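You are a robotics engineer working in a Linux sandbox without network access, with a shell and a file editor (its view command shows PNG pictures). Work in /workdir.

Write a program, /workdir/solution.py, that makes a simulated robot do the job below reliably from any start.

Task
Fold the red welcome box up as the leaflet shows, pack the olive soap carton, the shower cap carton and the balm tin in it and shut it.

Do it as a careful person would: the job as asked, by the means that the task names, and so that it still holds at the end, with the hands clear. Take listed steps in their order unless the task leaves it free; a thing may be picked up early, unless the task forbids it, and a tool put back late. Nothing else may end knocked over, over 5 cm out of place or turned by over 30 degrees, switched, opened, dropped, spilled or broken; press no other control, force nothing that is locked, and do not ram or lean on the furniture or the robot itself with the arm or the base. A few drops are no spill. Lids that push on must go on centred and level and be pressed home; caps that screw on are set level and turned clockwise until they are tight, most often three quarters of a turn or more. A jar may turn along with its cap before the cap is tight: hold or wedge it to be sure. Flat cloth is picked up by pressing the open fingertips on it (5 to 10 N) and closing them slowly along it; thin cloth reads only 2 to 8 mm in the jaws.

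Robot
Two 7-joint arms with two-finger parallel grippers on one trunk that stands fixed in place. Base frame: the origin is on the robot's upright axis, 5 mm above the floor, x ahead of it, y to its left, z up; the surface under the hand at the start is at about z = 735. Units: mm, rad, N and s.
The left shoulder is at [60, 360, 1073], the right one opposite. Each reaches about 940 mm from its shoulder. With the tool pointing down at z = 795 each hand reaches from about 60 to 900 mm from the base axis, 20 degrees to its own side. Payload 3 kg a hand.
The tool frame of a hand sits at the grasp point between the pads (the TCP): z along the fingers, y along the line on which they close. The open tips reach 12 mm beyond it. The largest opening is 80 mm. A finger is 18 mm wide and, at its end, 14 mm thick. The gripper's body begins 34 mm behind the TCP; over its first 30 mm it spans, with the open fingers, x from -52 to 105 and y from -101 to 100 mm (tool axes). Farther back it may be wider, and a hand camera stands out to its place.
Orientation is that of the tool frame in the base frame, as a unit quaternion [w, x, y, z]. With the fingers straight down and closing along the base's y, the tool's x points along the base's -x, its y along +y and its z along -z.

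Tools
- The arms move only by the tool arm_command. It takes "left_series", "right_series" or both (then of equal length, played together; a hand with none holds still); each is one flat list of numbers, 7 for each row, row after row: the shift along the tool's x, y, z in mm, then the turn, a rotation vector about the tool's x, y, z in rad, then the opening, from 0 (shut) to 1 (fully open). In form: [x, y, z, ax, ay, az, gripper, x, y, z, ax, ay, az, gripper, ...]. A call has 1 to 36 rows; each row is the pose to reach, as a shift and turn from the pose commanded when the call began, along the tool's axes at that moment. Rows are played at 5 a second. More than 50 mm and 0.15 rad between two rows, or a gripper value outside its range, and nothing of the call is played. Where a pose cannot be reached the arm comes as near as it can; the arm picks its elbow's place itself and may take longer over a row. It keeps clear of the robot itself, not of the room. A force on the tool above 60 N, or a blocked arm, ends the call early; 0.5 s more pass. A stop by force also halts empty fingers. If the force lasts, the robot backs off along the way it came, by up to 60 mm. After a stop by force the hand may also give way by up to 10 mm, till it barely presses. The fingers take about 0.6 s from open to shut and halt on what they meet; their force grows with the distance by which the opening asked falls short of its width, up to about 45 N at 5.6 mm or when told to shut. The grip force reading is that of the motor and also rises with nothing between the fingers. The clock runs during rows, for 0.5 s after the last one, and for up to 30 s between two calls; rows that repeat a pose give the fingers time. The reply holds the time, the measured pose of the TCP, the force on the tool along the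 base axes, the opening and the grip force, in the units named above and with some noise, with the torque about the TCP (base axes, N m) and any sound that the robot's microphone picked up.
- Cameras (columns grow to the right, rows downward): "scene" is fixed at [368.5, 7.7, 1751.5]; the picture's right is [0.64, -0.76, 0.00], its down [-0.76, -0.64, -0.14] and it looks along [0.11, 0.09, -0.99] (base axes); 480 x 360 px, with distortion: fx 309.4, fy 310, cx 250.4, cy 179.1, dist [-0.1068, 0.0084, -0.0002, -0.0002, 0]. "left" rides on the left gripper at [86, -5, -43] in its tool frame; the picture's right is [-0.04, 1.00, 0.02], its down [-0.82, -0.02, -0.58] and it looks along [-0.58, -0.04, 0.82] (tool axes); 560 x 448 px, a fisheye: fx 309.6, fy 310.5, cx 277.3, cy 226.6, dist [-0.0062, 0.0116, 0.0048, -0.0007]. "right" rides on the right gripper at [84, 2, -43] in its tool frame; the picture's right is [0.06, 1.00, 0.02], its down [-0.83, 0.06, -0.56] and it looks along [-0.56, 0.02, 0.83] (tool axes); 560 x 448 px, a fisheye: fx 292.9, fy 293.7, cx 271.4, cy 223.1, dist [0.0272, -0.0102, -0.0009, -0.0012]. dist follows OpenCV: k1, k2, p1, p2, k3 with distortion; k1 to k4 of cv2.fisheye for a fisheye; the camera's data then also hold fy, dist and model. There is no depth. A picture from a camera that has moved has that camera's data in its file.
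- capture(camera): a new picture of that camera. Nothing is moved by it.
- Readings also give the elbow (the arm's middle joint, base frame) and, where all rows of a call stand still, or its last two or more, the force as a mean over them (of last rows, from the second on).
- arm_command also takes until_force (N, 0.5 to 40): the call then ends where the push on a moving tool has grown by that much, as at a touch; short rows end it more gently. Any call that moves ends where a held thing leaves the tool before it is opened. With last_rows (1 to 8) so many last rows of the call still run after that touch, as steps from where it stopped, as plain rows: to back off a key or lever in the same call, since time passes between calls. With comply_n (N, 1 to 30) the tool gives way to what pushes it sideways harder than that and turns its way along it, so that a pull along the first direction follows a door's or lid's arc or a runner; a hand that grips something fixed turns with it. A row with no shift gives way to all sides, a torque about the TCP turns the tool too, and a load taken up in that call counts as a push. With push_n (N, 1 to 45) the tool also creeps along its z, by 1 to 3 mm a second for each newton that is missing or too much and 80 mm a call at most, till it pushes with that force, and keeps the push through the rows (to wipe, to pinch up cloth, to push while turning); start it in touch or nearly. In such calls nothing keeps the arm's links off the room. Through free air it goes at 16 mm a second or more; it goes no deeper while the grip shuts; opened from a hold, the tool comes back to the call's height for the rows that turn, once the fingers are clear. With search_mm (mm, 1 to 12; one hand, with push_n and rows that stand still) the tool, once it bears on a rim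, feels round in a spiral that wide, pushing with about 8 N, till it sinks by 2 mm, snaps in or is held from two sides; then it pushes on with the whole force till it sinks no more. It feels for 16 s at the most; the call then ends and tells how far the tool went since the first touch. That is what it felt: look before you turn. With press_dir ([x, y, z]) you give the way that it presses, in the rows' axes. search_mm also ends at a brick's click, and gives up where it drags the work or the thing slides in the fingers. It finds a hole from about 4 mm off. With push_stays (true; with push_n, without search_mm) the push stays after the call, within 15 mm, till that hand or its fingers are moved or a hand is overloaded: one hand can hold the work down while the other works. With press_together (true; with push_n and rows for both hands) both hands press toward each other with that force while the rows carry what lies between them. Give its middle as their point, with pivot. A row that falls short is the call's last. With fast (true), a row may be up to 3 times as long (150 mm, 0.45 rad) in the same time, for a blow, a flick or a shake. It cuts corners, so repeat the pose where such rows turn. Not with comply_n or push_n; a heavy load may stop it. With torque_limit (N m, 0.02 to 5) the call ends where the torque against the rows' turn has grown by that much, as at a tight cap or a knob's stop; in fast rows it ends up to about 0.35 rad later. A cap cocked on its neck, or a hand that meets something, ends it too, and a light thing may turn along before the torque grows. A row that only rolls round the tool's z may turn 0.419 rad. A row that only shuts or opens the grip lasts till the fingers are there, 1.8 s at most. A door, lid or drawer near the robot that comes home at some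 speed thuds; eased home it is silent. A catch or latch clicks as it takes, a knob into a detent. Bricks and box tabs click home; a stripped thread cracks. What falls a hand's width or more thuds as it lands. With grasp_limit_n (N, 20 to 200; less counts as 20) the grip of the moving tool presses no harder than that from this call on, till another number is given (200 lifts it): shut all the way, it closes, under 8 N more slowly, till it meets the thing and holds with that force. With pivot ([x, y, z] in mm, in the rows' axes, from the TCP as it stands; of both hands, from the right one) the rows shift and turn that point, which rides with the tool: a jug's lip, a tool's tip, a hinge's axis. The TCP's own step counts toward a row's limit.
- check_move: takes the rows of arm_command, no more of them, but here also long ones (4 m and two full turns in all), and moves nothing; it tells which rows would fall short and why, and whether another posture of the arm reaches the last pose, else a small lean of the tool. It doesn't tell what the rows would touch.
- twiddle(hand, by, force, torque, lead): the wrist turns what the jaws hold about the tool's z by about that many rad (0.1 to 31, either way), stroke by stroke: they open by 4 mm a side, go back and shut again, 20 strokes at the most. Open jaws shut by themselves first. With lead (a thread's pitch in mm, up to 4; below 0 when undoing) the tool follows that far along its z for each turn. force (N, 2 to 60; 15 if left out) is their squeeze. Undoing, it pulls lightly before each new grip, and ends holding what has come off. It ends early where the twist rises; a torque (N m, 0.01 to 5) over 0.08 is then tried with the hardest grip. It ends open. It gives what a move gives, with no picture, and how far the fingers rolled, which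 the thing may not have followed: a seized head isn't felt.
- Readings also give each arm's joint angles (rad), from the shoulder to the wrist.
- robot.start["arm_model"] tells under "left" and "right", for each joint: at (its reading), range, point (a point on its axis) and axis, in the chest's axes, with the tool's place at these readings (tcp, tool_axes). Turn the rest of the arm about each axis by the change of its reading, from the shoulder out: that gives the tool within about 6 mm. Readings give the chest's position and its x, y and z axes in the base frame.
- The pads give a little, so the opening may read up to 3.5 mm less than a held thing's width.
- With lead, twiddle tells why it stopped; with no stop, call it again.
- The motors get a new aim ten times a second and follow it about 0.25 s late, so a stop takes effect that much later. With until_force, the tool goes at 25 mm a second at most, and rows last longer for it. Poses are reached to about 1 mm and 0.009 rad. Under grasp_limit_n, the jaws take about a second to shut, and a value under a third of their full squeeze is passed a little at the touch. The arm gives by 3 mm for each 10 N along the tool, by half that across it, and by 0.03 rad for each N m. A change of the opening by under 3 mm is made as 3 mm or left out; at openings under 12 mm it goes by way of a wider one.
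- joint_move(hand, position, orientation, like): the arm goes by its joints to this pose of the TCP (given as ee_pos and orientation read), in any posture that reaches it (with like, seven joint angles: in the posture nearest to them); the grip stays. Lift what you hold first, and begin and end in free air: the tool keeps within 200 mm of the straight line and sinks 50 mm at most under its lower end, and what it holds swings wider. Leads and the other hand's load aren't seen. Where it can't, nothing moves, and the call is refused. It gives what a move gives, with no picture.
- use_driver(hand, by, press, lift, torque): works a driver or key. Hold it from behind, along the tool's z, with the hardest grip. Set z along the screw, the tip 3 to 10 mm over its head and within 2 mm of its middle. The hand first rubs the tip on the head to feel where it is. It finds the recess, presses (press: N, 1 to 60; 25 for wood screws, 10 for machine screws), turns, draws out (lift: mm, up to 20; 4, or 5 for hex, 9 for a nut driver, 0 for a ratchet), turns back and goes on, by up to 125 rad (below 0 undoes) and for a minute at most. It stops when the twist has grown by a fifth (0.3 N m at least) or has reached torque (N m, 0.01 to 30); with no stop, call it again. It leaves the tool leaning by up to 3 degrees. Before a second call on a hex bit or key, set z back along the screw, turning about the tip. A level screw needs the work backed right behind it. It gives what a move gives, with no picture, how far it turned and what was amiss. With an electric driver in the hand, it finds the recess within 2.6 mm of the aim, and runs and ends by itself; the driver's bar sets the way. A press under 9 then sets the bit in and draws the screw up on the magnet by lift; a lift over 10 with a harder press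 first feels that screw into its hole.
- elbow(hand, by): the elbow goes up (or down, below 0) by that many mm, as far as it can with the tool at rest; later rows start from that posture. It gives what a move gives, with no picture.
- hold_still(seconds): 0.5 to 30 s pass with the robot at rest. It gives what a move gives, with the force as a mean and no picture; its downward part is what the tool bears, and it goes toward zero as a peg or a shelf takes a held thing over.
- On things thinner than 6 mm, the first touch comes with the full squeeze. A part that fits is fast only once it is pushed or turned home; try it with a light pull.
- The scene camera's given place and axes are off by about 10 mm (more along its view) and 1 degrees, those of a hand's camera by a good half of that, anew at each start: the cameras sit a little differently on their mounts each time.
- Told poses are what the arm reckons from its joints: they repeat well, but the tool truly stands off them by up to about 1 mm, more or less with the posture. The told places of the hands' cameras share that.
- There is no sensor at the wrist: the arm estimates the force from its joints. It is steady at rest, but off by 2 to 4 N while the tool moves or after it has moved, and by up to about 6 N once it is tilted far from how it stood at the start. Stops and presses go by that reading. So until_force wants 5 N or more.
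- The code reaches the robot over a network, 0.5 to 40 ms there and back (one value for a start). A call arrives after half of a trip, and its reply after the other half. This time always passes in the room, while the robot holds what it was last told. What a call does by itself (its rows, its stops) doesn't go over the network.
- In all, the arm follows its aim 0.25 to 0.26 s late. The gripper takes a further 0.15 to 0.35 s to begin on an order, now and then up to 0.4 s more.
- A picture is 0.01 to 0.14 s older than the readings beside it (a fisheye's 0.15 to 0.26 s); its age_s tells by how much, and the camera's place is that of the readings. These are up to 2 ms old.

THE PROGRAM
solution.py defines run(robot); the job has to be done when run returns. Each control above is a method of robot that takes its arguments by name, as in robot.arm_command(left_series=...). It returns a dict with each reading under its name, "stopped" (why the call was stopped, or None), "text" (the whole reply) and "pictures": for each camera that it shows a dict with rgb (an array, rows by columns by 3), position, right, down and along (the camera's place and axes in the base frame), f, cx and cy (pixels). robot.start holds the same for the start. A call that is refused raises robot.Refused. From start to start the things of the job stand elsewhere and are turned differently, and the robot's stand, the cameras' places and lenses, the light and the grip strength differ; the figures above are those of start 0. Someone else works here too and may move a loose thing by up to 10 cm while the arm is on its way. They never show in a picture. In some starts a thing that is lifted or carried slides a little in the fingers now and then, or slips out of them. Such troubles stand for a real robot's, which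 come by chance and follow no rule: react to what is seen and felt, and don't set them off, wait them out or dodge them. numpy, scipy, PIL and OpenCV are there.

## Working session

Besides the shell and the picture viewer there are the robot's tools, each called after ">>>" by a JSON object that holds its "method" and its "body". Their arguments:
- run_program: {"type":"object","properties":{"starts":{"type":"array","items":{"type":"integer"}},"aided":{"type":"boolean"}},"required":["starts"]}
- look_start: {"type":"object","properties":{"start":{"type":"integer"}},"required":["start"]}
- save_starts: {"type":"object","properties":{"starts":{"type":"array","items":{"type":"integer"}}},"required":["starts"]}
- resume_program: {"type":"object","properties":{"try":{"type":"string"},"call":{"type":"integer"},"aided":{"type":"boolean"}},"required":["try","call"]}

Start 0 reads:
t: 0.0
left_ee_pos: [530.7, 378.0, 1026.8]
left_orientation: [0.0, -0.001, 1.0, -0.001]
left_contact_force: [0.0, 0.0, 0.0]
left_wrist_torque: [0.0, 0.0, 0.0]
left_gripper_width: 80.0
left_gripper_force: 0.1
left_joint angles: [-0.03, -0.175, -0.01, 2.389, -0.002, 0.927, -0.037]
left_elbow: [85.8, 362.0, 1399.1]
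right_ee_pos: [480.3, -70.5, 1025.5]
right_orientation: [0.0, 0.0, 1.0, 0.0]
right_contact_force: [0.0, 0.0, 0.0]
right_wrist_torque: [0.0, 0.0, 0.0]
right_gripper_width: 80.0
right_gripper_force: 0.2
right_joint angles: [0.525, -0.059, 0.077, 2.264, 0.005, 0.937, 0.599]
right_elbow: [111.7, -323.0, 1393.2]
chest position: [-0.1, -0.1, 1073.0]
chest axes: [[1.0, -0.0004, 0.0], [0.0004, 1.0, 0.0], [0.0, 0.0, 1.0]]
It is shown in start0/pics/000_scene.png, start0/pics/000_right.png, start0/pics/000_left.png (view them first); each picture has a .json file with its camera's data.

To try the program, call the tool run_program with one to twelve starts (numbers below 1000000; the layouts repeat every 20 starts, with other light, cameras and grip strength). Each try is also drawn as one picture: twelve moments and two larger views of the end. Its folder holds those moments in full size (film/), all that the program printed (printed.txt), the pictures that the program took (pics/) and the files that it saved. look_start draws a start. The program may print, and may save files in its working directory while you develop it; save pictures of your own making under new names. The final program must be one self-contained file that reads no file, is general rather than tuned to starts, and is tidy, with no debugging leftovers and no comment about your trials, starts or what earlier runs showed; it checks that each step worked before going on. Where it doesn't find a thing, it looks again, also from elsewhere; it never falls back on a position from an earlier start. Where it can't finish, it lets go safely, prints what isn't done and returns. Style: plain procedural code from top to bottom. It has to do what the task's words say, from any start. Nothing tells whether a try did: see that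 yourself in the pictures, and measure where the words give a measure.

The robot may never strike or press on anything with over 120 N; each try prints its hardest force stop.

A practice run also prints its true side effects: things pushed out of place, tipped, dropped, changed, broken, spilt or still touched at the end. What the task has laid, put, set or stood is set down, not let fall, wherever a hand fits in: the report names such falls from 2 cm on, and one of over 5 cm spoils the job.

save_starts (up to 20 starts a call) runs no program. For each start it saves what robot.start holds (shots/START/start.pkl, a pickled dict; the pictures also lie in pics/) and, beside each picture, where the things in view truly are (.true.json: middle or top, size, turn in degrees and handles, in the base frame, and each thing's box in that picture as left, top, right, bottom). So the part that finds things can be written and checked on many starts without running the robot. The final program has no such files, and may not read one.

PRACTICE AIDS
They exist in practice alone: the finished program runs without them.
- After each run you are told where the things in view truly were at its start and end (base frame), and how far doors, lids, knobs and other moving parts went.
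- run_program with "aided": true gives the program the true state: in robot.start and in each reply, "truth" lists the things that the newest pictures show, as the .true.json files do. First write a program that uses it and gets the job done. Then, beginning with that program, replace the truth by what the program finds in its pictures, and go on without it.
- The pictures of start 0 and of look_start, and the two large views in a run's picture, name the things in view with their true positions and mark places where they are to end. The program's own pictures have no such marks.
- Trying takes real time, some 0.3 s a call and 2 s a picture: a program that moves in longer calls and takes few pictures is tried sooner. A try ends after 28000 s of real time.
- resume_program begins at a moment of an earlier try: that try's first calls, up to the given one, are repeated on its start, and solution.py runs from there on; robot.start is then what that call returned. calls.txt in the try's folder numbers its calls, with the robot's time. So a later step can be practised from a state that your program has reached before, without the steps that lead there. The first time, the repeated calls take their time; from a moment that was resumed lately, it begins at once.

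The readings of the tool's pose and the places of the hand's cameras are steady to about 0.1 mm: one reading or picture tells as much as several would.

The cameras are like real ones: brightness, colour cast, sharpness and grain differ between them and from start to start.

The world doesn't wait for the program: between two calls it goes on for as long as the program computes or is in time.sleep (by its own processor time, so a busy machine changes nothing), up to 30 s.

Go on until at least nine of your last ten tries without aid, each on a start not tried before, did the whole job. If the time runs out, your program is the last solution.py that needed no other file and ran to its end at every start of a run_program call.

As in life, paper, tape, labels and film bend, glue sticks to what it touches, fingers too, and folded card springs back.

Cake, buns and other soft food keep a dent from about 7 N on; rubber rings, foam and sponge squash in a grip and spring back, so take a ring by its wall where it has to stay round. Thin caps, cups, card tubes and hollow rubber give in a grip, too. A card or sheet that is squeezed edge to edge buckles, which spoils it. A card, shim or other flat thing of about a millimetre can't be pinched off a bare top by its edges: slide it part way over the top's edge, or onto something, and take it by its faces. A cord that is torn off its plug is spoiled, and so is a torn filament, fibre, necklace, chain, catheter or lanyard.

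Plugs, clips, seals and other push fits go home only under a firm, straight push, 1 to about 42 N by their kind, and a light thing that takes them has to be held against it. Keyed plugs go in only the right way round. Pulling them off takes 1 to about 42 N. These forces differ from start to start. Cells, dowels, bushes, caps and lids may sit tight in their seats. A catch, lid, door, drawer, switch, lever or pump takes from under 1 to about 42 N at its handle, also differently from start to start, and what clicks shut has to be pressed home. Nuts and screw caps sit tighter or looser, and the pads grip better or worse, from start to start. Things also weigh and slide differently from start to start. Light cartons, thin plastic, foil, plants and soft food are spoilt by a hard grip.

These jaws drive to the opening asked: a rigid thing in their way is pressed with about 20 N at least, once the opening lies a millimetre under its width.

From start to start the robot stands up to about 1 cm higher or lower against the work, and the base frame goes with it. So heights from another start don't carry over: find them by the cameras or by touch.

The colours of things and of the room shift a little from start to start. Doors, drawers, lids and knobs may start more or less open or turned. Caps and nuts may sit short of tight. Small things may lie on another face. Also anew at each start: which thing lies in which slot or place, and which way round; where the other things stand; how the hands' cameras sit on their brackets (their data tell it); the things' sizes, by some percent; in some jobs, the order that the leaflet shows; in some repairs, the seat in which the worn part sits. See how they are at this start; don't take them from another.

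```bash
cd /workdir; ls -laR . | head -50; cat start0/pics/*.json; nproc; free -g; python3 --version
```

```text
.:
total 16
drwxr-xr-x  4 agent agent 4096 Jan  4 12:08 .
drwxr-xr-x 22 root  root  4096 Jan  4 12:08 ..
drwxr-xr-x  2 agent agent 4096 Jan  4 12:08 pics
drwxr-xr-x  3 agent agent 4096 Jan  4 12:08 start0

./pics:
total 8
drwxr-xr-x 2 agent agent 4096 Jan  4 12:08 .
drwxr-xr-x 4 agent agent 4096 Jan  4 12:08 ..

./start0:
total 12
drwxr-xr-x 3 agent agent 4096 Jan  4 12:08 .
drwxr-xr-x 4 agent agent 4096 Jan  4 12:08 ..
drwxr-xr-x 2 agent agent 4096 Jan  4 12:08 pics

./start0/pics:
total 1068
drwxr-xr-x 2 agent agent   4096 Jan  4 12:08 .
drwxr-xr-x 3 agent agent   4096 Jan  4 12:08 ..
-rw-r--r-- 1 agent agent    273 Jan  1  1970 000_left.json
-rw-r--r-- 1 agent agent 396522 Jan  1  1970 000_left.png
-rw-r--r-- 1 agent agent    275 Jan  1  1970 000_right.json
-rw-r--r-- 1 agent agent 396716 Jan  1  1970 000_right.png
-rw-r--r-- 1 agent agent    274 Jan  1  1970 000_scene.json
-rw-r--r-- 1 agent agent 278362 Jan  1  1970 000_scene.png
{"position": [443.7, 372.7, 1069.8], "right": [0.0415, 0.999, -0.019], "down": [0.8154, -0.0228, 0.5786], "along": [0.5776, -0.0395, -0.8154], "f": 309.6, "cx": 277.3, "cy": 226.6, "fy": 310.5, "dist": [-0.0062, 0.0116, 0.0048, -0.0007], "model": "fisheye", "age_s": 0.202}{"position": [394.9, -69.8, 1068.9], "right": [-0.0568, 0.9982, -0.0162], "down": [0.8279, 0.0562, 0.5581], "along": [0.5581, 0.0183, -0.8296], "f": 292.9, "cx": 271.4, "cy": 223.1, "fy": 293.7, "dist": [0.0272, -0.0102, -0.0009, -0.0012], "model": "fisheye", "age_s": 0.182}{"position": [368.5, 7.7, 1751.5], "right": [0.6444, -0.7647, 0.0], "down": [-0.7573, -0.6381, -0.1391], "along": [0.1064, 0.0896, -0.9903], "f": 309.4, "cx": 250.4, "cy": 179.1, "fy": 310.0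, "dist": [-0.1068, 0.0084, -0.0002, -0.0002, 0], "model": "radial", "age_s": 0.054}2
               total        used        free      shared  buff/cache   available
Mem:               3           0           3           0           0           3
Swap:              0           0           0
Python 3.13.15
```

View /workdir/start0/pics/000_scene.png

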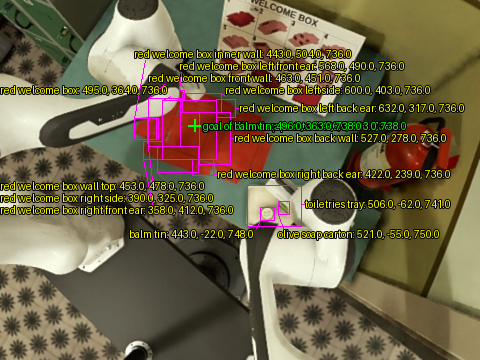

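View /workdir/start0/pics/000_right.png

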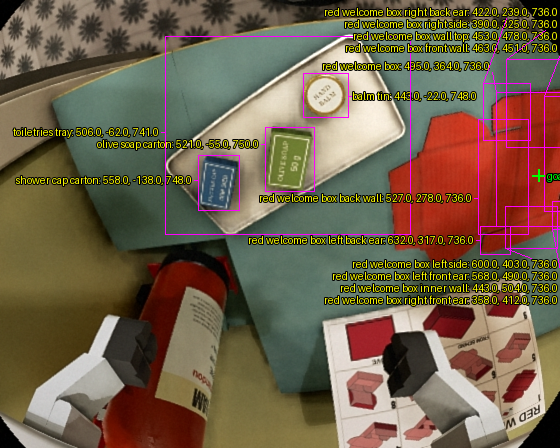

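View /workdir/start0/pics/000_left.png

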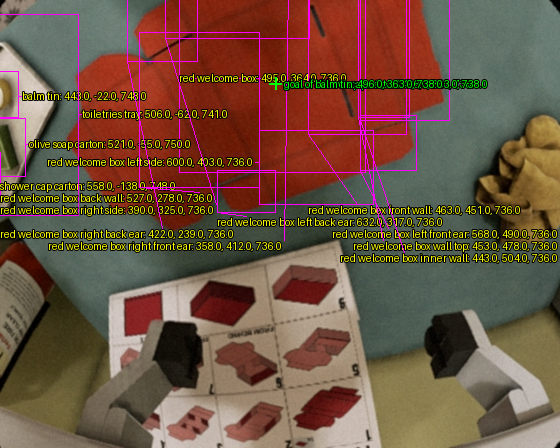

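>>> {"method": "save_starts", "body": {"starts": [0,1,2,3,4,5,6,7,8,9,10,11,12,13,14,15,16,17,18,19]}}

```text
shots/0: start.pkl, pics/000_scene.true.json, pics/000_right.true.json, pics/000_left.true.json
shots/1: start.pkl, pics/000_scene.true.json, pics/000_right.true.json, pics/000_left.true.json
shots/2: start.pkl, pics/000_scene.true.json, pics/000_right.true.json, pics/000_left.true.json
shots/3: start.pkl, pics/000_scene.true.json, pics/000_right.true.json, pics/000_left.true.json
shots/4: start.pkl, pics/000_scene.true.json, pics/000_right.true.json, pics/000_left.true.json
shots/5: start.pkl, pics/000_scene.true.json, pics/000_right.true.json, pics/000_left.true.json
shots/6: start.pkl, pics/000_scene.true.json, pics/000_right.true.json, pics/000_left.true.json
shots/7: start.pkl, pics/000_scene.true.json, pics/000_right.true.json, pics/000_left.true.json
shots/8: start.pkl, pics/000_scene.true.json, pics/000_right.true.json, pics/000_left.true.json
shots/9: start.pkl, pics/000_scene.true.json, pics/000_right.true.json, pics/000_left.true.json
shots/10: start.pkl, pics/000_scene.true.json, pics/000_right.true.json, pics/000_left.true.json
shots/11: start.pkl, pics/000_scene.true.json, pics/000_right.true.json, pics/000_left.true.json
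shots/12: start.pkl, pics/000_scene.true.json, pics/000_right.true.json, pics/000_left.true.json
shots/13: start.pkl, pics/000_scene.true.json, pics/000_right.true.json, pics/000_left.true.json
shots/14: start.pkl, pics/000_scene.true.json, pics/000_right.true.json, pics/000_left.true.json
shots/15: start.pkl, pics/000_scene.true.json, pics/000_right.true.json, pics/000_left.true.json
shots/16: start.pkl, pics/000_scene.true.json, pics/000_right.true.json, pics/000_left.true.json
shots/17: start.pkl, pics/000_scene.true.json, pics/000_right.true.json, pics/000_left.true.json
shots/18: start.pkl, pics/000_scene.true.json, pics/000_right.true.json, pics/000_left.true.json
shots/19: start.pkl, pics/000_scene.true.json, pics/000_right.true.json, pics/000_left.true.json
```

```bash
cd /workdir; ls -R shots/0; cat shots/0/pics/000_scene.true.json; echo; python3 -c "
import pickle
d=pickle.load(open('shots/0/start.pkl','rb'))
for k,v in d.items():
    if k=='pictures':
        for c,p in v.items(): print(c,{a:(b if a!='rgb' else b.shape) for a,b in p.items()})
    else: print(k,v)
"; pip list 2>/dev/null
```

```text
shots/0:
pics
start.pkl

shots/0/pics:
000_left.json
000_left.png
000_left.true.json
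000_right.json
000_right.png
000_right.true.json
000_scene.json
000_scene.png
000_scene.true.json
{"time_s": 0.0, "things": [{"name": "red welcome box", "centre": [495.0, 364.0, 736.0], "size": [173.0, 133.0, 3.0], "yaw": -160.0, "tilt": 0, "foot_top_z": [735.0, 738.0], "box": [162, 100, 216, 159]}, {"name": "olive soap carton", "centre": [521.0, -55.0, 750.0], "size": [66.0, 45.0, 21.0], "yaw": 176.0, "tilt": 0, "foot_top_z": [739.0, 760.0], "box": [278, 201, 289, 214]}, {"name": "red welcome box inside", "top": [496.0, 363.0, 738.0], "size": [146.0, 96.0], "yaw": -160.0}, {"name": "shower cap carton", "centre": [558.0, -138.0, 748.0], "size": [60.0, 40.0, 18.0], "yaw": 170.0, "tilt": 0, "foot_top_z": [739.0, 757.0]}, {"name": "balm tin", "centre": [443.0, -22.0, 748.0], "size": [45.0, 45.0, 19.0], "yaw": 136.0, "tilt": 0, "foot_top_z": [739.0, 758.0], "box": [260, 207, 274, 220]}, {"name": "toiletries tray", "centre": [506.0, -62.0, 741.0], "size": [133.0, 268.0, 13.0], "yaw": 38.0, "tilt": 0, "foot_top_z": [735.0, 747.0], "box": [247, 185, 301, 226]}, {"name": "red welcome box left side", "centre": [600.0, 403.0, 736.0], "moves": "turns", "axis": [0.35, -0.94, 0.0], "pivot": [576.0, 394.0, 736.0], "now": -0.0, "shut_open": [90.0, 0.0], "box": [182, 93, 221, 112]}, {"name": "red welcome box front wall", "centre": [463.0, 451.0, 736.0], "moves": "turns", "axis": [0.94, 0.35, 0.0], "pivot": [472.0, 427.0, 736.0], "now": -0.0, "shut_open": [90.0, 0.0], "box": [148, 98, 180, 146]}, {"name": "red welcome box back wall", "centre": [527.0, 278.0, 736.0], "moves": "turns", "axis": [-0.94, -0.35, 0.0], "pivot": [518.0, 302.0, 736.0], "now": -0.0, "shut_open": [90.0, 0.0], "box": [199, 112, 230, 164]}, {"name": "red welcome box left back ear", "centre": [632.0, 317.0, 736.0], "handles":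 [[630.0, 293.0, 736.0]], "moves": "turns", "axis": [-0.94, -0.35, 0.0], "pivot": [623.0, 344.0, 736.0], "now": 0.0, "shut_open": [90.0, 0.0], "box": [216, 99, 235, 117]}, {"name": "red welcome box left front ear", "centre": [568.0, 490.0, 736.0], "handles": [[550.0, 508.0, 736.0]], "moves": "turns", "axis": [0.94, 0.35, 0.0], "pivot": [579.0, 463.0, 736.0], "now": -0.0, "shut_open": [90.0, 0.0], "box": [179, 90, 184, 99]}, {"name": "red welcome box wall top", "centre": [453.0, 478.0, 736.0], "moves": "turns", "axis": [0.94, 0.35, 0.0], "pivot": [454.0, 474.0, 736.0], "now": -0.0, "shut_open": [90.0, 0.0], "box": [147, 118, 158, 139]}, {"name": "red welcome box right side", "centre": [390.0, 325.0, 736.0], "moves": "turns", "axis": [-0.35, 0.94, 0.0], "pivot": [414.0, 334.0, 736.0], "now": -0.0, "shut_open": [90.0, 0.0], "box": [157, 146, 198, 172]}, {"name": "red welcome box inner wall", "centre": [443.0, 504.0, 736.0], "handles": [[437.0, 520.0, 736.0]], "moves": "turns", "axis": [0.94, 0.35, 0.0], "pivot": [452.0, 481.0, 736.0], "now": -0.0, "shut_open": [90.0, 0.0], "box": [134, 118, 156, 139]}, {"name": "red welcome box right back ear", "centre": [422.0, 239.0, 736.0], "handles": [[434.0, 220.0, 736.0]], "moves": "turns", "axis": [-0.94, -0.35, 0.0], "pivot": [411.0, 266.0, 736.0], "now": 0.0, "shut_open": [90.0, 0.0], "box": [192, 159, 213, 175]}, {"name": "red welcome box right front ear", "centre": [358.0, 412.0, 736.0], "handles": [[354.0, 435.0, 736.0]], "moves": "turns", "axis": [0.94, 0.35, 0.0], "pivot": [367.0, 384.0, 736.0], "now": -0.0, "shut_open": [90.0, 0.0], "box": [143, 141, 162, 159]}]}
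stopped None
text t: 0.0
left_ee_pos: [530.7, 378.0, 1026.8]
left_orientation: [0.0, -0.001, 1.0, -0.001]
left_contact_force: [0.0, 0.0, 0.0]
left_wrist_torque: [0.0, 0.0, 0.0]
left_gripper_width: 80.0
left_gripper_force: 0.1
left_joint angles: [-0.03, -0.175, -0.01, 2.389, -0.002, 0.927, -0.037]
left_elbow: [85.8, 362.0, 1399.1]
right_ee_pos: [480.3, -70.5, 1025.5]
right_orientation: [0.0, 0.0, 1.0, 0.0]
right_contact_force: [0.0, 0.0, 0.0]
right_wrist_torque: [0.0, 0.0, 0.0]
right_gripper_width: 80.0
right_gripper_force: 0.2
right_joint angles: [0.525, -0.059, 0.077, 2.264, 0.005, 0.937, 0.599]
right_elbow: [111.7, -323.0, 1393.2]
chest position: [-0.1, -0.1, 1073.0]
chest axes: [[1.0, -0.0004, 0.0], [0.0004, 1.0, 0.0], [0.0, 0.0, 1.0]]
t 0.0
left_ee_pos [530.7, 378.0, 1026.8]
left_orientation [0.0, -0.001, 1.0, -0.001]
left_contact_force [0.0, 0.0, 0.0]
left_wrist_torque [0.0, 0.0, 0.0]
left_gripper_width 80.0
left_gripper_force 0.1
left_joint angles [-0.03, -0.175, -0.01, 2.389, -0.002, 0.927, -0.037]
left_elbow [85.8, 362.0, 1399.1]
right_ee_pos [480.3, -70.5, 1025.5]
right_orientation [0.0, 0.0, 1.0, 0.0]
right_contact_force [0.0, 0.0, 0.0]
right_wrist_torque [0.0, 0.0, 0.0]
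right_gripper_width 80.0
right_gripper_force 0.2
right_joint angles [0.525, -0.059, 0.077, 2.264, 0.005, 0.937, 0.599]
right_elbow [111.7, -323.0, 1393.2]
chest position [-0.1, -0.1, 1073.0]
chest axes [[1.0, -0.0004, 0.0], [0.0004, 1.0, 0.0], [0.0, 0.0, 1.0]]
scene {'position': array([ 368.5,    7.7, 1751.5]), 'right': array([ 0.6444, -0.7647,  0.    ]), 'down': array([-0.7573, -0.6381, -0.1391]), 'along': array([ 0.1064,  0.0896, -0.9903]), 'f': 309.4, 'cx': 250.4, 'cy': 179.1, 'fy': 310.0, 'dist': array([-0.1068,  0.0084, -0.0002, -0.0002,  0.    ]), 'model': 'radial', 'age_s': 0.054, 'rgb': (360, 480, 3)}
right {'position': array([ 394.9,  -69.8, 1068.9]), 'right': array([-0.0568,  0.9982, -0.0162]), 'down': array([0.8279, 0.0562, 0.5581]), 'along': array([ 0.5581,  0.0183, -0.8296]), 'f': 292.9, 'cx': 271.4, 'cy': 223.1, 'fy': 293.7, 'dist': array([ 0.0272, -0.0102, -0.0009, -0.0012]), 'model': 'fisheye', 'age_s': 0.182, 'rgb': (448, 560, 3)}
left {'position': array([ 443.7,  372.7, 1069.8]), 'right': array([ 0.0415,  0.999 , -0.019 ]), 'down': array([ 0.8154, -0.0228,  0.5786]), 'along': array([ 0.5776, -0.0395, -0.8154]), 'f': 309.6, 'cx': 277.3, 'cy': 226.6, 'fy': 310.5, 'dist': array([-0.0062,  0.0116,  0.0048, -0.0007]), 'model': 'fisheye', 'age_s': 0.202, 'rgb': (448, 560, 3)}
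arm_model {'left': {'at': [-0.02932, -0.17453, -0.00995, 2.38918, -0.00105, 0.92747, -0.037], 'range': [[-2.86234, 2.86234], [-1.72788, 1.72788], [-2.86234, 2.86234], [0.10472, 3.03687], [-2.86234, 2.86234], [-0.57596, 3.12414], [-3.64774, 2.07694]], 'point': [[60.0, 360.0, 0.0], [60.0, 360.0, 0.0], [5.1, 358.4, 311.2], [86.3, 361.6, 325.5], [442.7, 375.2, 161.0], [442.7, 375.2, 161.0], [530.6, 378.5, 53.9]], 'axis': [[0.0, 0.0, -1.0], [-0.0292, 0.9996, 0.0], [0.1736, 0.0051, -0.9848], [-0.039, 0.9992, -0.0017], [-0.7992, -0.0302, 0.6003], [-0.0384, 0.9993, -0.0009], [0.0005, 0.0009, 1.0]], 'slides': [False, False, False, False, False, False, False], 'tcp': [530.5, 378.4, -46.1], 'tool_axes': [[-1.0, -0.0013, 0.0005], [-0.0013, 1.0, -0.0009], [-0.0005, -0.0009, -1.0]]}, 'right': {'at': [0.52622, -0.05899, 0.07697, 2.26299, 0.00524, 0.93707, 0.59952], 'range': [[-2.86234, 2.86234], [-1.72788, 1.72788], [-2.86234, 2.86234], [0.10472, 3.03687], [-2.86234, 2.86234], [-0.57596, 3.12414], [-3.64774, 2.07694]], 'point': [[60.0, -360.0, 0.0], [60.0, -360.0, 0.0], [43.9, -369.3, 315.5], [111.7, -322.6, 320.3], [407.3, -120.0, 159.5], [407.3, -120.0, 159.5], [480.0, -70.4, 52.5]], 'axis': [[0.0, 0.0, 1.0], [-0.5022, 0.8647, 0.0], [-0.0509, -0.0296, 0.9983], [-0.5671, 0.8237, -0.0045], [0.6654, 0.4548, -0.592], [-0.5645, 0.8254, -0.0003], [0.0003, -0.0001, -1.0]], 'slides': [False, False, False, False, False, False, False], 'tcp': [480.0, -70.4, -47.5], 'tool_axes': [[-1.0, -0.0004, -0.0003], [-0.0004, 1.0, -0.0001], [0.0003, -0.0001, -1.0]]}}
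```

```bash
cd /workdir; mkdir -p dev tmp; python3 -c "
import cv2, numpy as np, json
ims=[cv2.imread(f'shots/{i}/pics/000_scene.png') for i in range(20)]
for k in range(2):
    sub=ims[k*10:k*10+10]+[np.zeros_like(ims[0])]*2
    cv2.imwrite(f'tmp/scenes{k}.png',np.vstack([np.hstack(sub[r*4:r*4+4]) for r in range(3)]))
for i in range(20):
    T={}
    for c in ['scene','left','right']:
        for t in json.load(open(f'shots/{i}/pics/000_{c}.true.json'))['things']: T[t['name']]=t
    print(i)
    for n in T:
        t=T[n]
        if 'size' in t: print('   ',n,t.get('centre',t.get('top')),t['size'],t['yaw'],t.get('tilt'))
"; python3 -c "import cv2,scipy,numpy;print(cv2.__version__,scipy.__version__,numpy.__version__)"; python3 -c "import matplotlib"; python3 -c "import mujoco"
```

```text
0
    red welcome box [495.0, 364.0, 736.0] [173.0, 133.0, 3.0] -160.0 0
    olive soap carton [521.0, -55.0, 750.0] [66.0, 45.0, 21.0] 176.0 0
    red welcome box inside [496.0, 363.0, 738.0] [146.0, 96.0] -160.0 None
    shower cap carton [558.0, -138.0, 748.0] [60.0, 40.0, 18.0] 170.0 0
    balm tin [443.0, -22.0, 748.0] [45.0, 45.0, 19.0] 136.0 0
    toiletries tray [506.0, -62.0, 741.0] [133.0, 268.0, 13.0] 38.0 0
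1
    red welcome box [469.0, 268.0, 738.0] [173.0, 133.0, 3.0] -10.0 0
    olive soap carton [461.0, -18.0, 751.0] [64.0, 44.0, 20.0] -38.0 0
    red welcome box inside [469.0, 270.0, 740.0] [146.0, 96.0] -10.0 None
    shower cap carton [384.0, -62.0, 750.0] [60.0, 40.0, 18.0] -19.0 0
    balm tin [541.0, -16.0, 749.0] [45.0, 45.0, 17.0] -73.0 0
    toiletries tray [468.0, -37.0, 743.0] [131.0, 253.0, 11.0] -66.0 0
    box leaflet [766.0, 214.0, 870.0] [420.0, 193.0, 265.0] -98.0 0
2
    red welcome box [559.0, 136.0, 750.0] [173.0, 133.0, 3.0] -15.0 0
    olive soap carton [500.0, -96.0, 763.0] [58.0, 39.0, 21.0] -144.0 0
    red welcome box inside [559.0, 138.0, 752.0] [146.0, 96.0] -15.0 None
    shower cap carton [443.0, -150.0, 762.0] [60.0, 40.0, 18.0] -64.0 0
    balm tin [441.0, -223.0, 762.0] [43.0, 43.0, 19.0] -102.0 0
    toiletries tray [460.0, -159.0, 755.0] [139.0, 240.0, 12.0] 158.0 0
    fire extinguisher [611.0, -519.0, 914.0] [186.0, 155.0, 475.0] 169.0 0
3
    red welcome box [461.0, 357.0, 734.0] [173.0, 133.0, 3.0] 8.0 0
    olive soap carton [429.0, -38.0, 748.0] [60.0, 40.0, 22.0] 5.0 0
    red welcome box inside [461.0, 359.0, 736.0] [146.0, 96.0] 8.0 None
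    shower cap carton [400.0, -103.0, 746.0] [60.0, 40.0, 18.0] 88.0 0
    balm tin [392.0, -197.0, 746.0] [41.0, 41.0, 19.0] -33.0 0
    box leaflet [743.0, 155.0, 866.0] [420.0, 193.0, 265.0] -97.0 0
    fire extinguisher [663.0, -349.0, 899.0] [187.0, 157.0, 478.0] -178.0 0
4
    red welcome box [523.0, 251.0, 751.0] [173.0, 133.0, 3.0] 24.0 0
    olive soap carton [650.0, -154.0, 763.0] [58.0, 39.0, 19.0] -111.0 0
    red welcome box inside [523.0, 253.0, 753.0] [146.0, 96.0] 24.0 None
    shower cap carton [571.0, -209.0, 762.0] [60.0, 40.0, 18.0] -126.0 0
    balm tin [474.0, -228.0, 763.0] [41.0, 41.0, 19.0] -5.0 0
    toiletries tray [572.0, -197.0, 755.0] [124.0, 276.0, 12.0] 109.0 0
    fire extinguisher [677.0, -421.0, 917.0] [191.0, 160.0, 488.0] 177.0 0
5
    red welcome box [571.0, 240.0, 732.0] [173.0, 133.0, 3.0] -6.0 0
    olive soap carton [733.0, -164.0, 744.0] [58.0, 39.0, 19.0] -75.0 0
    red welcome box inside [571.0, 241.0, 734.0] [146.0, 96.0] -6.0 None
    shower cap carton [643.0, -167.0, 744.0] [60.0, 40.0, 18.0] 122.0 0
    balm tin [574.0, -179.0, 744.0] [45.0, 45.0, 19.0] -84.0 0
    fire extinguisher [736.0, -398.0, 899.0] [196.0, 164.0, 500.0] 173.0 0
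6
    red welcome box [564.0, 238.0, 742.0] [173.0, 133.0, 3.0] -168.0 0
    olive soap carton [622.0, -251.0, 754.0] [63.0, 43.0, 19.0] 123.0 0
    red welcome box inside [565.0, 237.0, 743.0] [146.0, 96.0] -168.0 None
    shower cap carton [703.0, -271.0, 753.0] [60.0, 40.0, 18.0] -88.0 0
    balm tin [562.0, -171.0, 753.0] [47.0, 47.0, 17.0] -33.0 0
    toiletries tray [625.0, -229.0, 747.0] [136.0, 245.0, 13.0] 66.0 0
7
    red welcome box [574.0, 186.0, 736.0] [173.0, 133.0, 3.0] 154.0 0
    olive soap carton [487.0, -168.0, 748.0] [66.0, 44.0, 19.0] -112.0 0
    red welcome box inside [573.0, 184.0, 738.0] [146.0, 96.0] 154.0 None
    shower cap carton [396.0, -194.0, 748.0] [60.0, 40.0, 18.0] 30.0 0
    balm tin [559.0, -169.0, 748.0] [45.0, 45.0, 18.0] -10.0 0
    toiletries tray [473.0, -184.0, 741.0] [127.0, 267.0, 12.0] -98.0 0
    fire extinguisher [613.0, -507.0, 902.0] [192.0, 160.0, 489.0] 170.0 0
    box leaflet [811.0, 10.0, 867.0] [420.0, 193.0, 265.0] -113.0 0
8
    red welcome box [686.0, 209.0, 741.0] [173.0, 133.0, 3.0] 158.0 0
    olive soap carton [622.0, -185.0, 754.0] [63.0, 43.0, 21.0] -103.0 0
    red welcome box inside [685.0, 208.0, 742.0] [146.0, 96.0] 158.0 None
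    shower cap carton [533.0, -172.0, 752.0] [60.0, 40.0, 18.0] 102.0 0
    balm tin [707.0, -176.0, 752.0] [47.0, 47.0, 17.0] -24.0 0
9
    red welcome box [487.0, 215.0, 744.0] [173.0, 133.0, 3.0] 175.0 0
    olive soap carton [485.0, -209.0, 757.0] [58.0, 40.0, 20.0] -108.0 0
    red welcome box inside [487.0, 213.0, 746.0] [146.0, 96.0] 175.0 None
    shower cap carton [418.0, -177.0, 756.0] [60.0, 40.0, 18.0] -166.0 0
    balm tin [563.0, -210.0, 756.0] [47.0, 47.0, 19.0] 167.0 0
    fire extinguisher [625.0, -500.0, 907.0] [184.0, 154.0, 469.0] 171.0 0
    box leaflet [794.0, 129.0, 875.0] [420.0, 193.0, 265.0] -96.0 0
10
    red welcome box [517.0, 195.0, 732.0] [173.0, 133.0, 3.0] -177.0 0
    olive soap carton [429.0, -197.0, 744.0] [58.0, 39.0, 19.0] -143.0 0
    red welcome box inside [517.0, 193.0, 733.0] [146.0, 96.0] -177.0 None
    shower cap carton [500.0, -209.0, 743.0] [60.0, 40.0, 18.0] -141.0 0
    balm tin [368.0, -137.0, 743.0] [47.0, 47.0, 17.0] -124.0 0
    fire extinguisher [619.0, -464.0, 895.0] [185.0, 155.0, 473.0] 173.0 0
    toiletries tray [444.0, -184.0, 736.0] [140.0, 243.0, 12.0] 72.0 0
11
    red welcome box [620.0, 204.0, 745.0] [173.0, 133.0, 3.0] 162.0 0
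    olive soap carton [520.0, -197.0, 758.0] [57.0, 39.0, 21.0] -96.0 0
    red welcome box inside [619.0, 203.0, 746.0] [146.0, 96.0] 162.0 None
    shower cap carton [592.0, -187.0, 757.0] [60.0, 40.0, 18.0] 140.0 0
    balm tin [658.0, -162.0, 756.0] [46.0, 46.0, 17.0] 133.0 0
    fire extinguisher [773.0, -442.0, 913.0] [198.0, 166.0, 506.0] 176.0 0
    toiletries tray [580.0, -182.0, 750.0] [139.0, 263.0, 13.0] -76.0 0
12
    red welcome box [492.0, 163.0, 746.0] [173.0, 133.0, 3.0] 23.0 0
    olive soap carton [653.0, -167.0, 759.0] [65.0, 44.0, 21.0] -97.0 0
    red welcome box inside [491.0, 165.0, 748.0] [146.0, 96.0] 23.0 None
    shower cap carton [581.0, -144.0, 758.0] [60.0, 40.0, 18.0] -100.0 0
    balm tin [502.0, -152.0, 758.0] [42.0, 42.0, 17.0] -158.0 0
    toiletries tray [579.0, -162.0, 751.0] [133.0, 269.0, 13.0] 97.0 0
    fire extinguisher [781.0, -383.0, 912.0] [190.0, 159.0, 486.0] -175.0 0
13
    red welcome box [508.0, 214.0, 747.0] [173.0, 133.0, 3.0] 174.0 0
    olive soap carton [447.0, -182.0, 760.0] [67.0, 45.0, 21.0] -23.0 0
    red welcome box inside [508.0, 212.0, 749.0] [146.0, 96.0] 174.0 None
    shower cap carton [521.0, -225.0, 759.0] [60.0, 40.0, 18.0] -133.0 0
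    balm tin [595.0, -259.0, 759.0] [41.0, 41.0, 19.0] -77.0 0
    toiletries tray [529.0, -206.0, 752.0] [131.0, 248.0, 12.0] -113.0 0
    fire extinguisher [712.0, -462.0, 912.0] [189.0, 158.0, 484.0] 176.0 0
    box leaflet [844.0, 133.0, 878.0] [420.0, 193.0, 265.0] -94.0 0
14
    red welcome box [589.0, 214.0, 735.0] [173.0, 133.0, 3.0] 15.0 0
    olive soap carton [486.0, -213.0, 748.0] [66.0, 44.0, 20.0] -138.0 0
    red welcome box inside [588.0, 215.0, 737.0] [146.0, 96.0] 15.0 None
    shower cap carton [558.0, -147.0, 747.0] [60.0, 40.0, 18.0] -138.0 0
    balm tin [596.0, -80.0, 747.0] [41.0, 41.0, 17.0] -62.0 0
    toiletries tray [546.0, -157.0, 740.0] [131.0, 281.0, 13.0] -38.0 0
    fire extinguisher [724.0, -420.0, 899.0] [185.0, 154.0, 472.0] 173.0 0
15
    red welcome box [671.0, 201.0, 732.0] [173.0, 133.0, 3.0] 120.0 0
    olive soap carton [601.0, -223.0, 744.0] [64.0, 43.0, 19.0] 107.0 0
    red welcome box inside [670.0, 200.0, 733.0] [146.0, 96.0] 120.0 None
    shower cap carton [521.0, -228.0, 743.0] [60.0, 40.0, 18.0] 121.0 0
    balm tin [660.0, -186.0, 744.0] [42.0, 42.0, 19.0] 142.0 0
    toiletries tray [604.0, -207.0, 736.0] [126.0, 247.0, 12.0] -78.0 0
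    fire extinguisher [764.0, -468.0, 899.0] [198.0, 165.0, 505.0] 169.0 0
16
    red welcome box [586.0, 183.0, 733.0] [173.0, 133.0, 3.0] 27.0 0
    olive soap carton [685.0, -223.0, 744.0] [58.0, 39.0, 19.0] -76.0 0
    red welcome box inside [585.0, 184.0, 734.0] [146.0, 96.0] 27.0 None
    shower cap carton [665.0, -144.0, 744.0] [60.0, 40.0, 18.0] 70.0 0
    balm tin [702.0, -39.0, 744.0] [46.0, 46.0, 17.0] 177.0 0
    toiletries tray [691.0, -138.0, 737.0] [130.0, 280.0, 11.0] -12.0 0
17
    red welcome box [519.0, 93.0, 735.0] [173.0, 133.0, 3.0] 27.0 0
    olive soap carton [540.0, -169.0, 747.0] [63.0, 42.0, 19.0] -122.0 0
    red welcome box inside [519.0, 94.0, 736.0] [146.0, 96.0] 27.0 None
    shower cap carton [556.0, -250.0, 747.0] [60.0, 40.0, 18.0] -154.0 0
    balm tin [564.0, -320.0, 747.0] [41.0, 41.0, 19.0] 75.0 0
    box leaflet [842.0, -53.0, 866.0] [420.0, 193.0, 265.0] -104.0 0
    toiletries tray [567.0, -232.0, 740.0] [122.0, 240.0, 13.0] -173.0 0
18
    red welcome box [567.0, 247.0, 741.0] [173.0, 133.0, 3.0] 164.0 0
    olive soap carton [529.0, -200.0, 753.0] [59.0, 40.0, 21.0] 131.0 0
    red welcome box inside [567.0, 245.0, 742.0] [146.0, 96.0] 164.0 None
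    shower cap carton [634.0, -197.0, 752.0] [60.0, 40.0, 18.0] -31.0 0
    balm tin [459.0, -164.0, 751.0] [44.0, 44.0, 17.0] 43.0 0
    toiletries tray [549.0, -189.0, 745.0] [134.0, 254.0, 12.0] 72.0 0
    fire extinguisher [804.0, -422.0, 908.0] [196.0, 164.0, 500.0] -177.0 0
19
    red welcome box [542.0, 196.0, 750.0] [173.0, 133.0, 3.0] 162.0 0
    olive soap carton [581.0, -197.0, 763.0] [66.0, 45.0, 21.0] 48.0 0
    red welcome box inside [541.0, 195.0, 751.0] [146.0, 96.0] 162.0 None
    shower cap carton [511.0, -219.0, 761.0] [60.0, 40.0, 18.0] 120.0 0
    balm tin [673.0, -175.0, 762.0] [46.0, 46.0, 18.0] -20.0 0
    toiletries tray [587.0, -180.0, 754.0] [139.0, 244.0, 13.0] -79.0 0
    fire extinguisher [819.0, -438.0, 916.0] [195.0, 163.0, 497.0] -172.0 0
4.12.0 1.16.1 2.3.5Traceback (most recent call last):
  File "<string>", line 1, in <module>
    import matplotlib
ModuleNotFoundError: No module named 'matplotlib'
```

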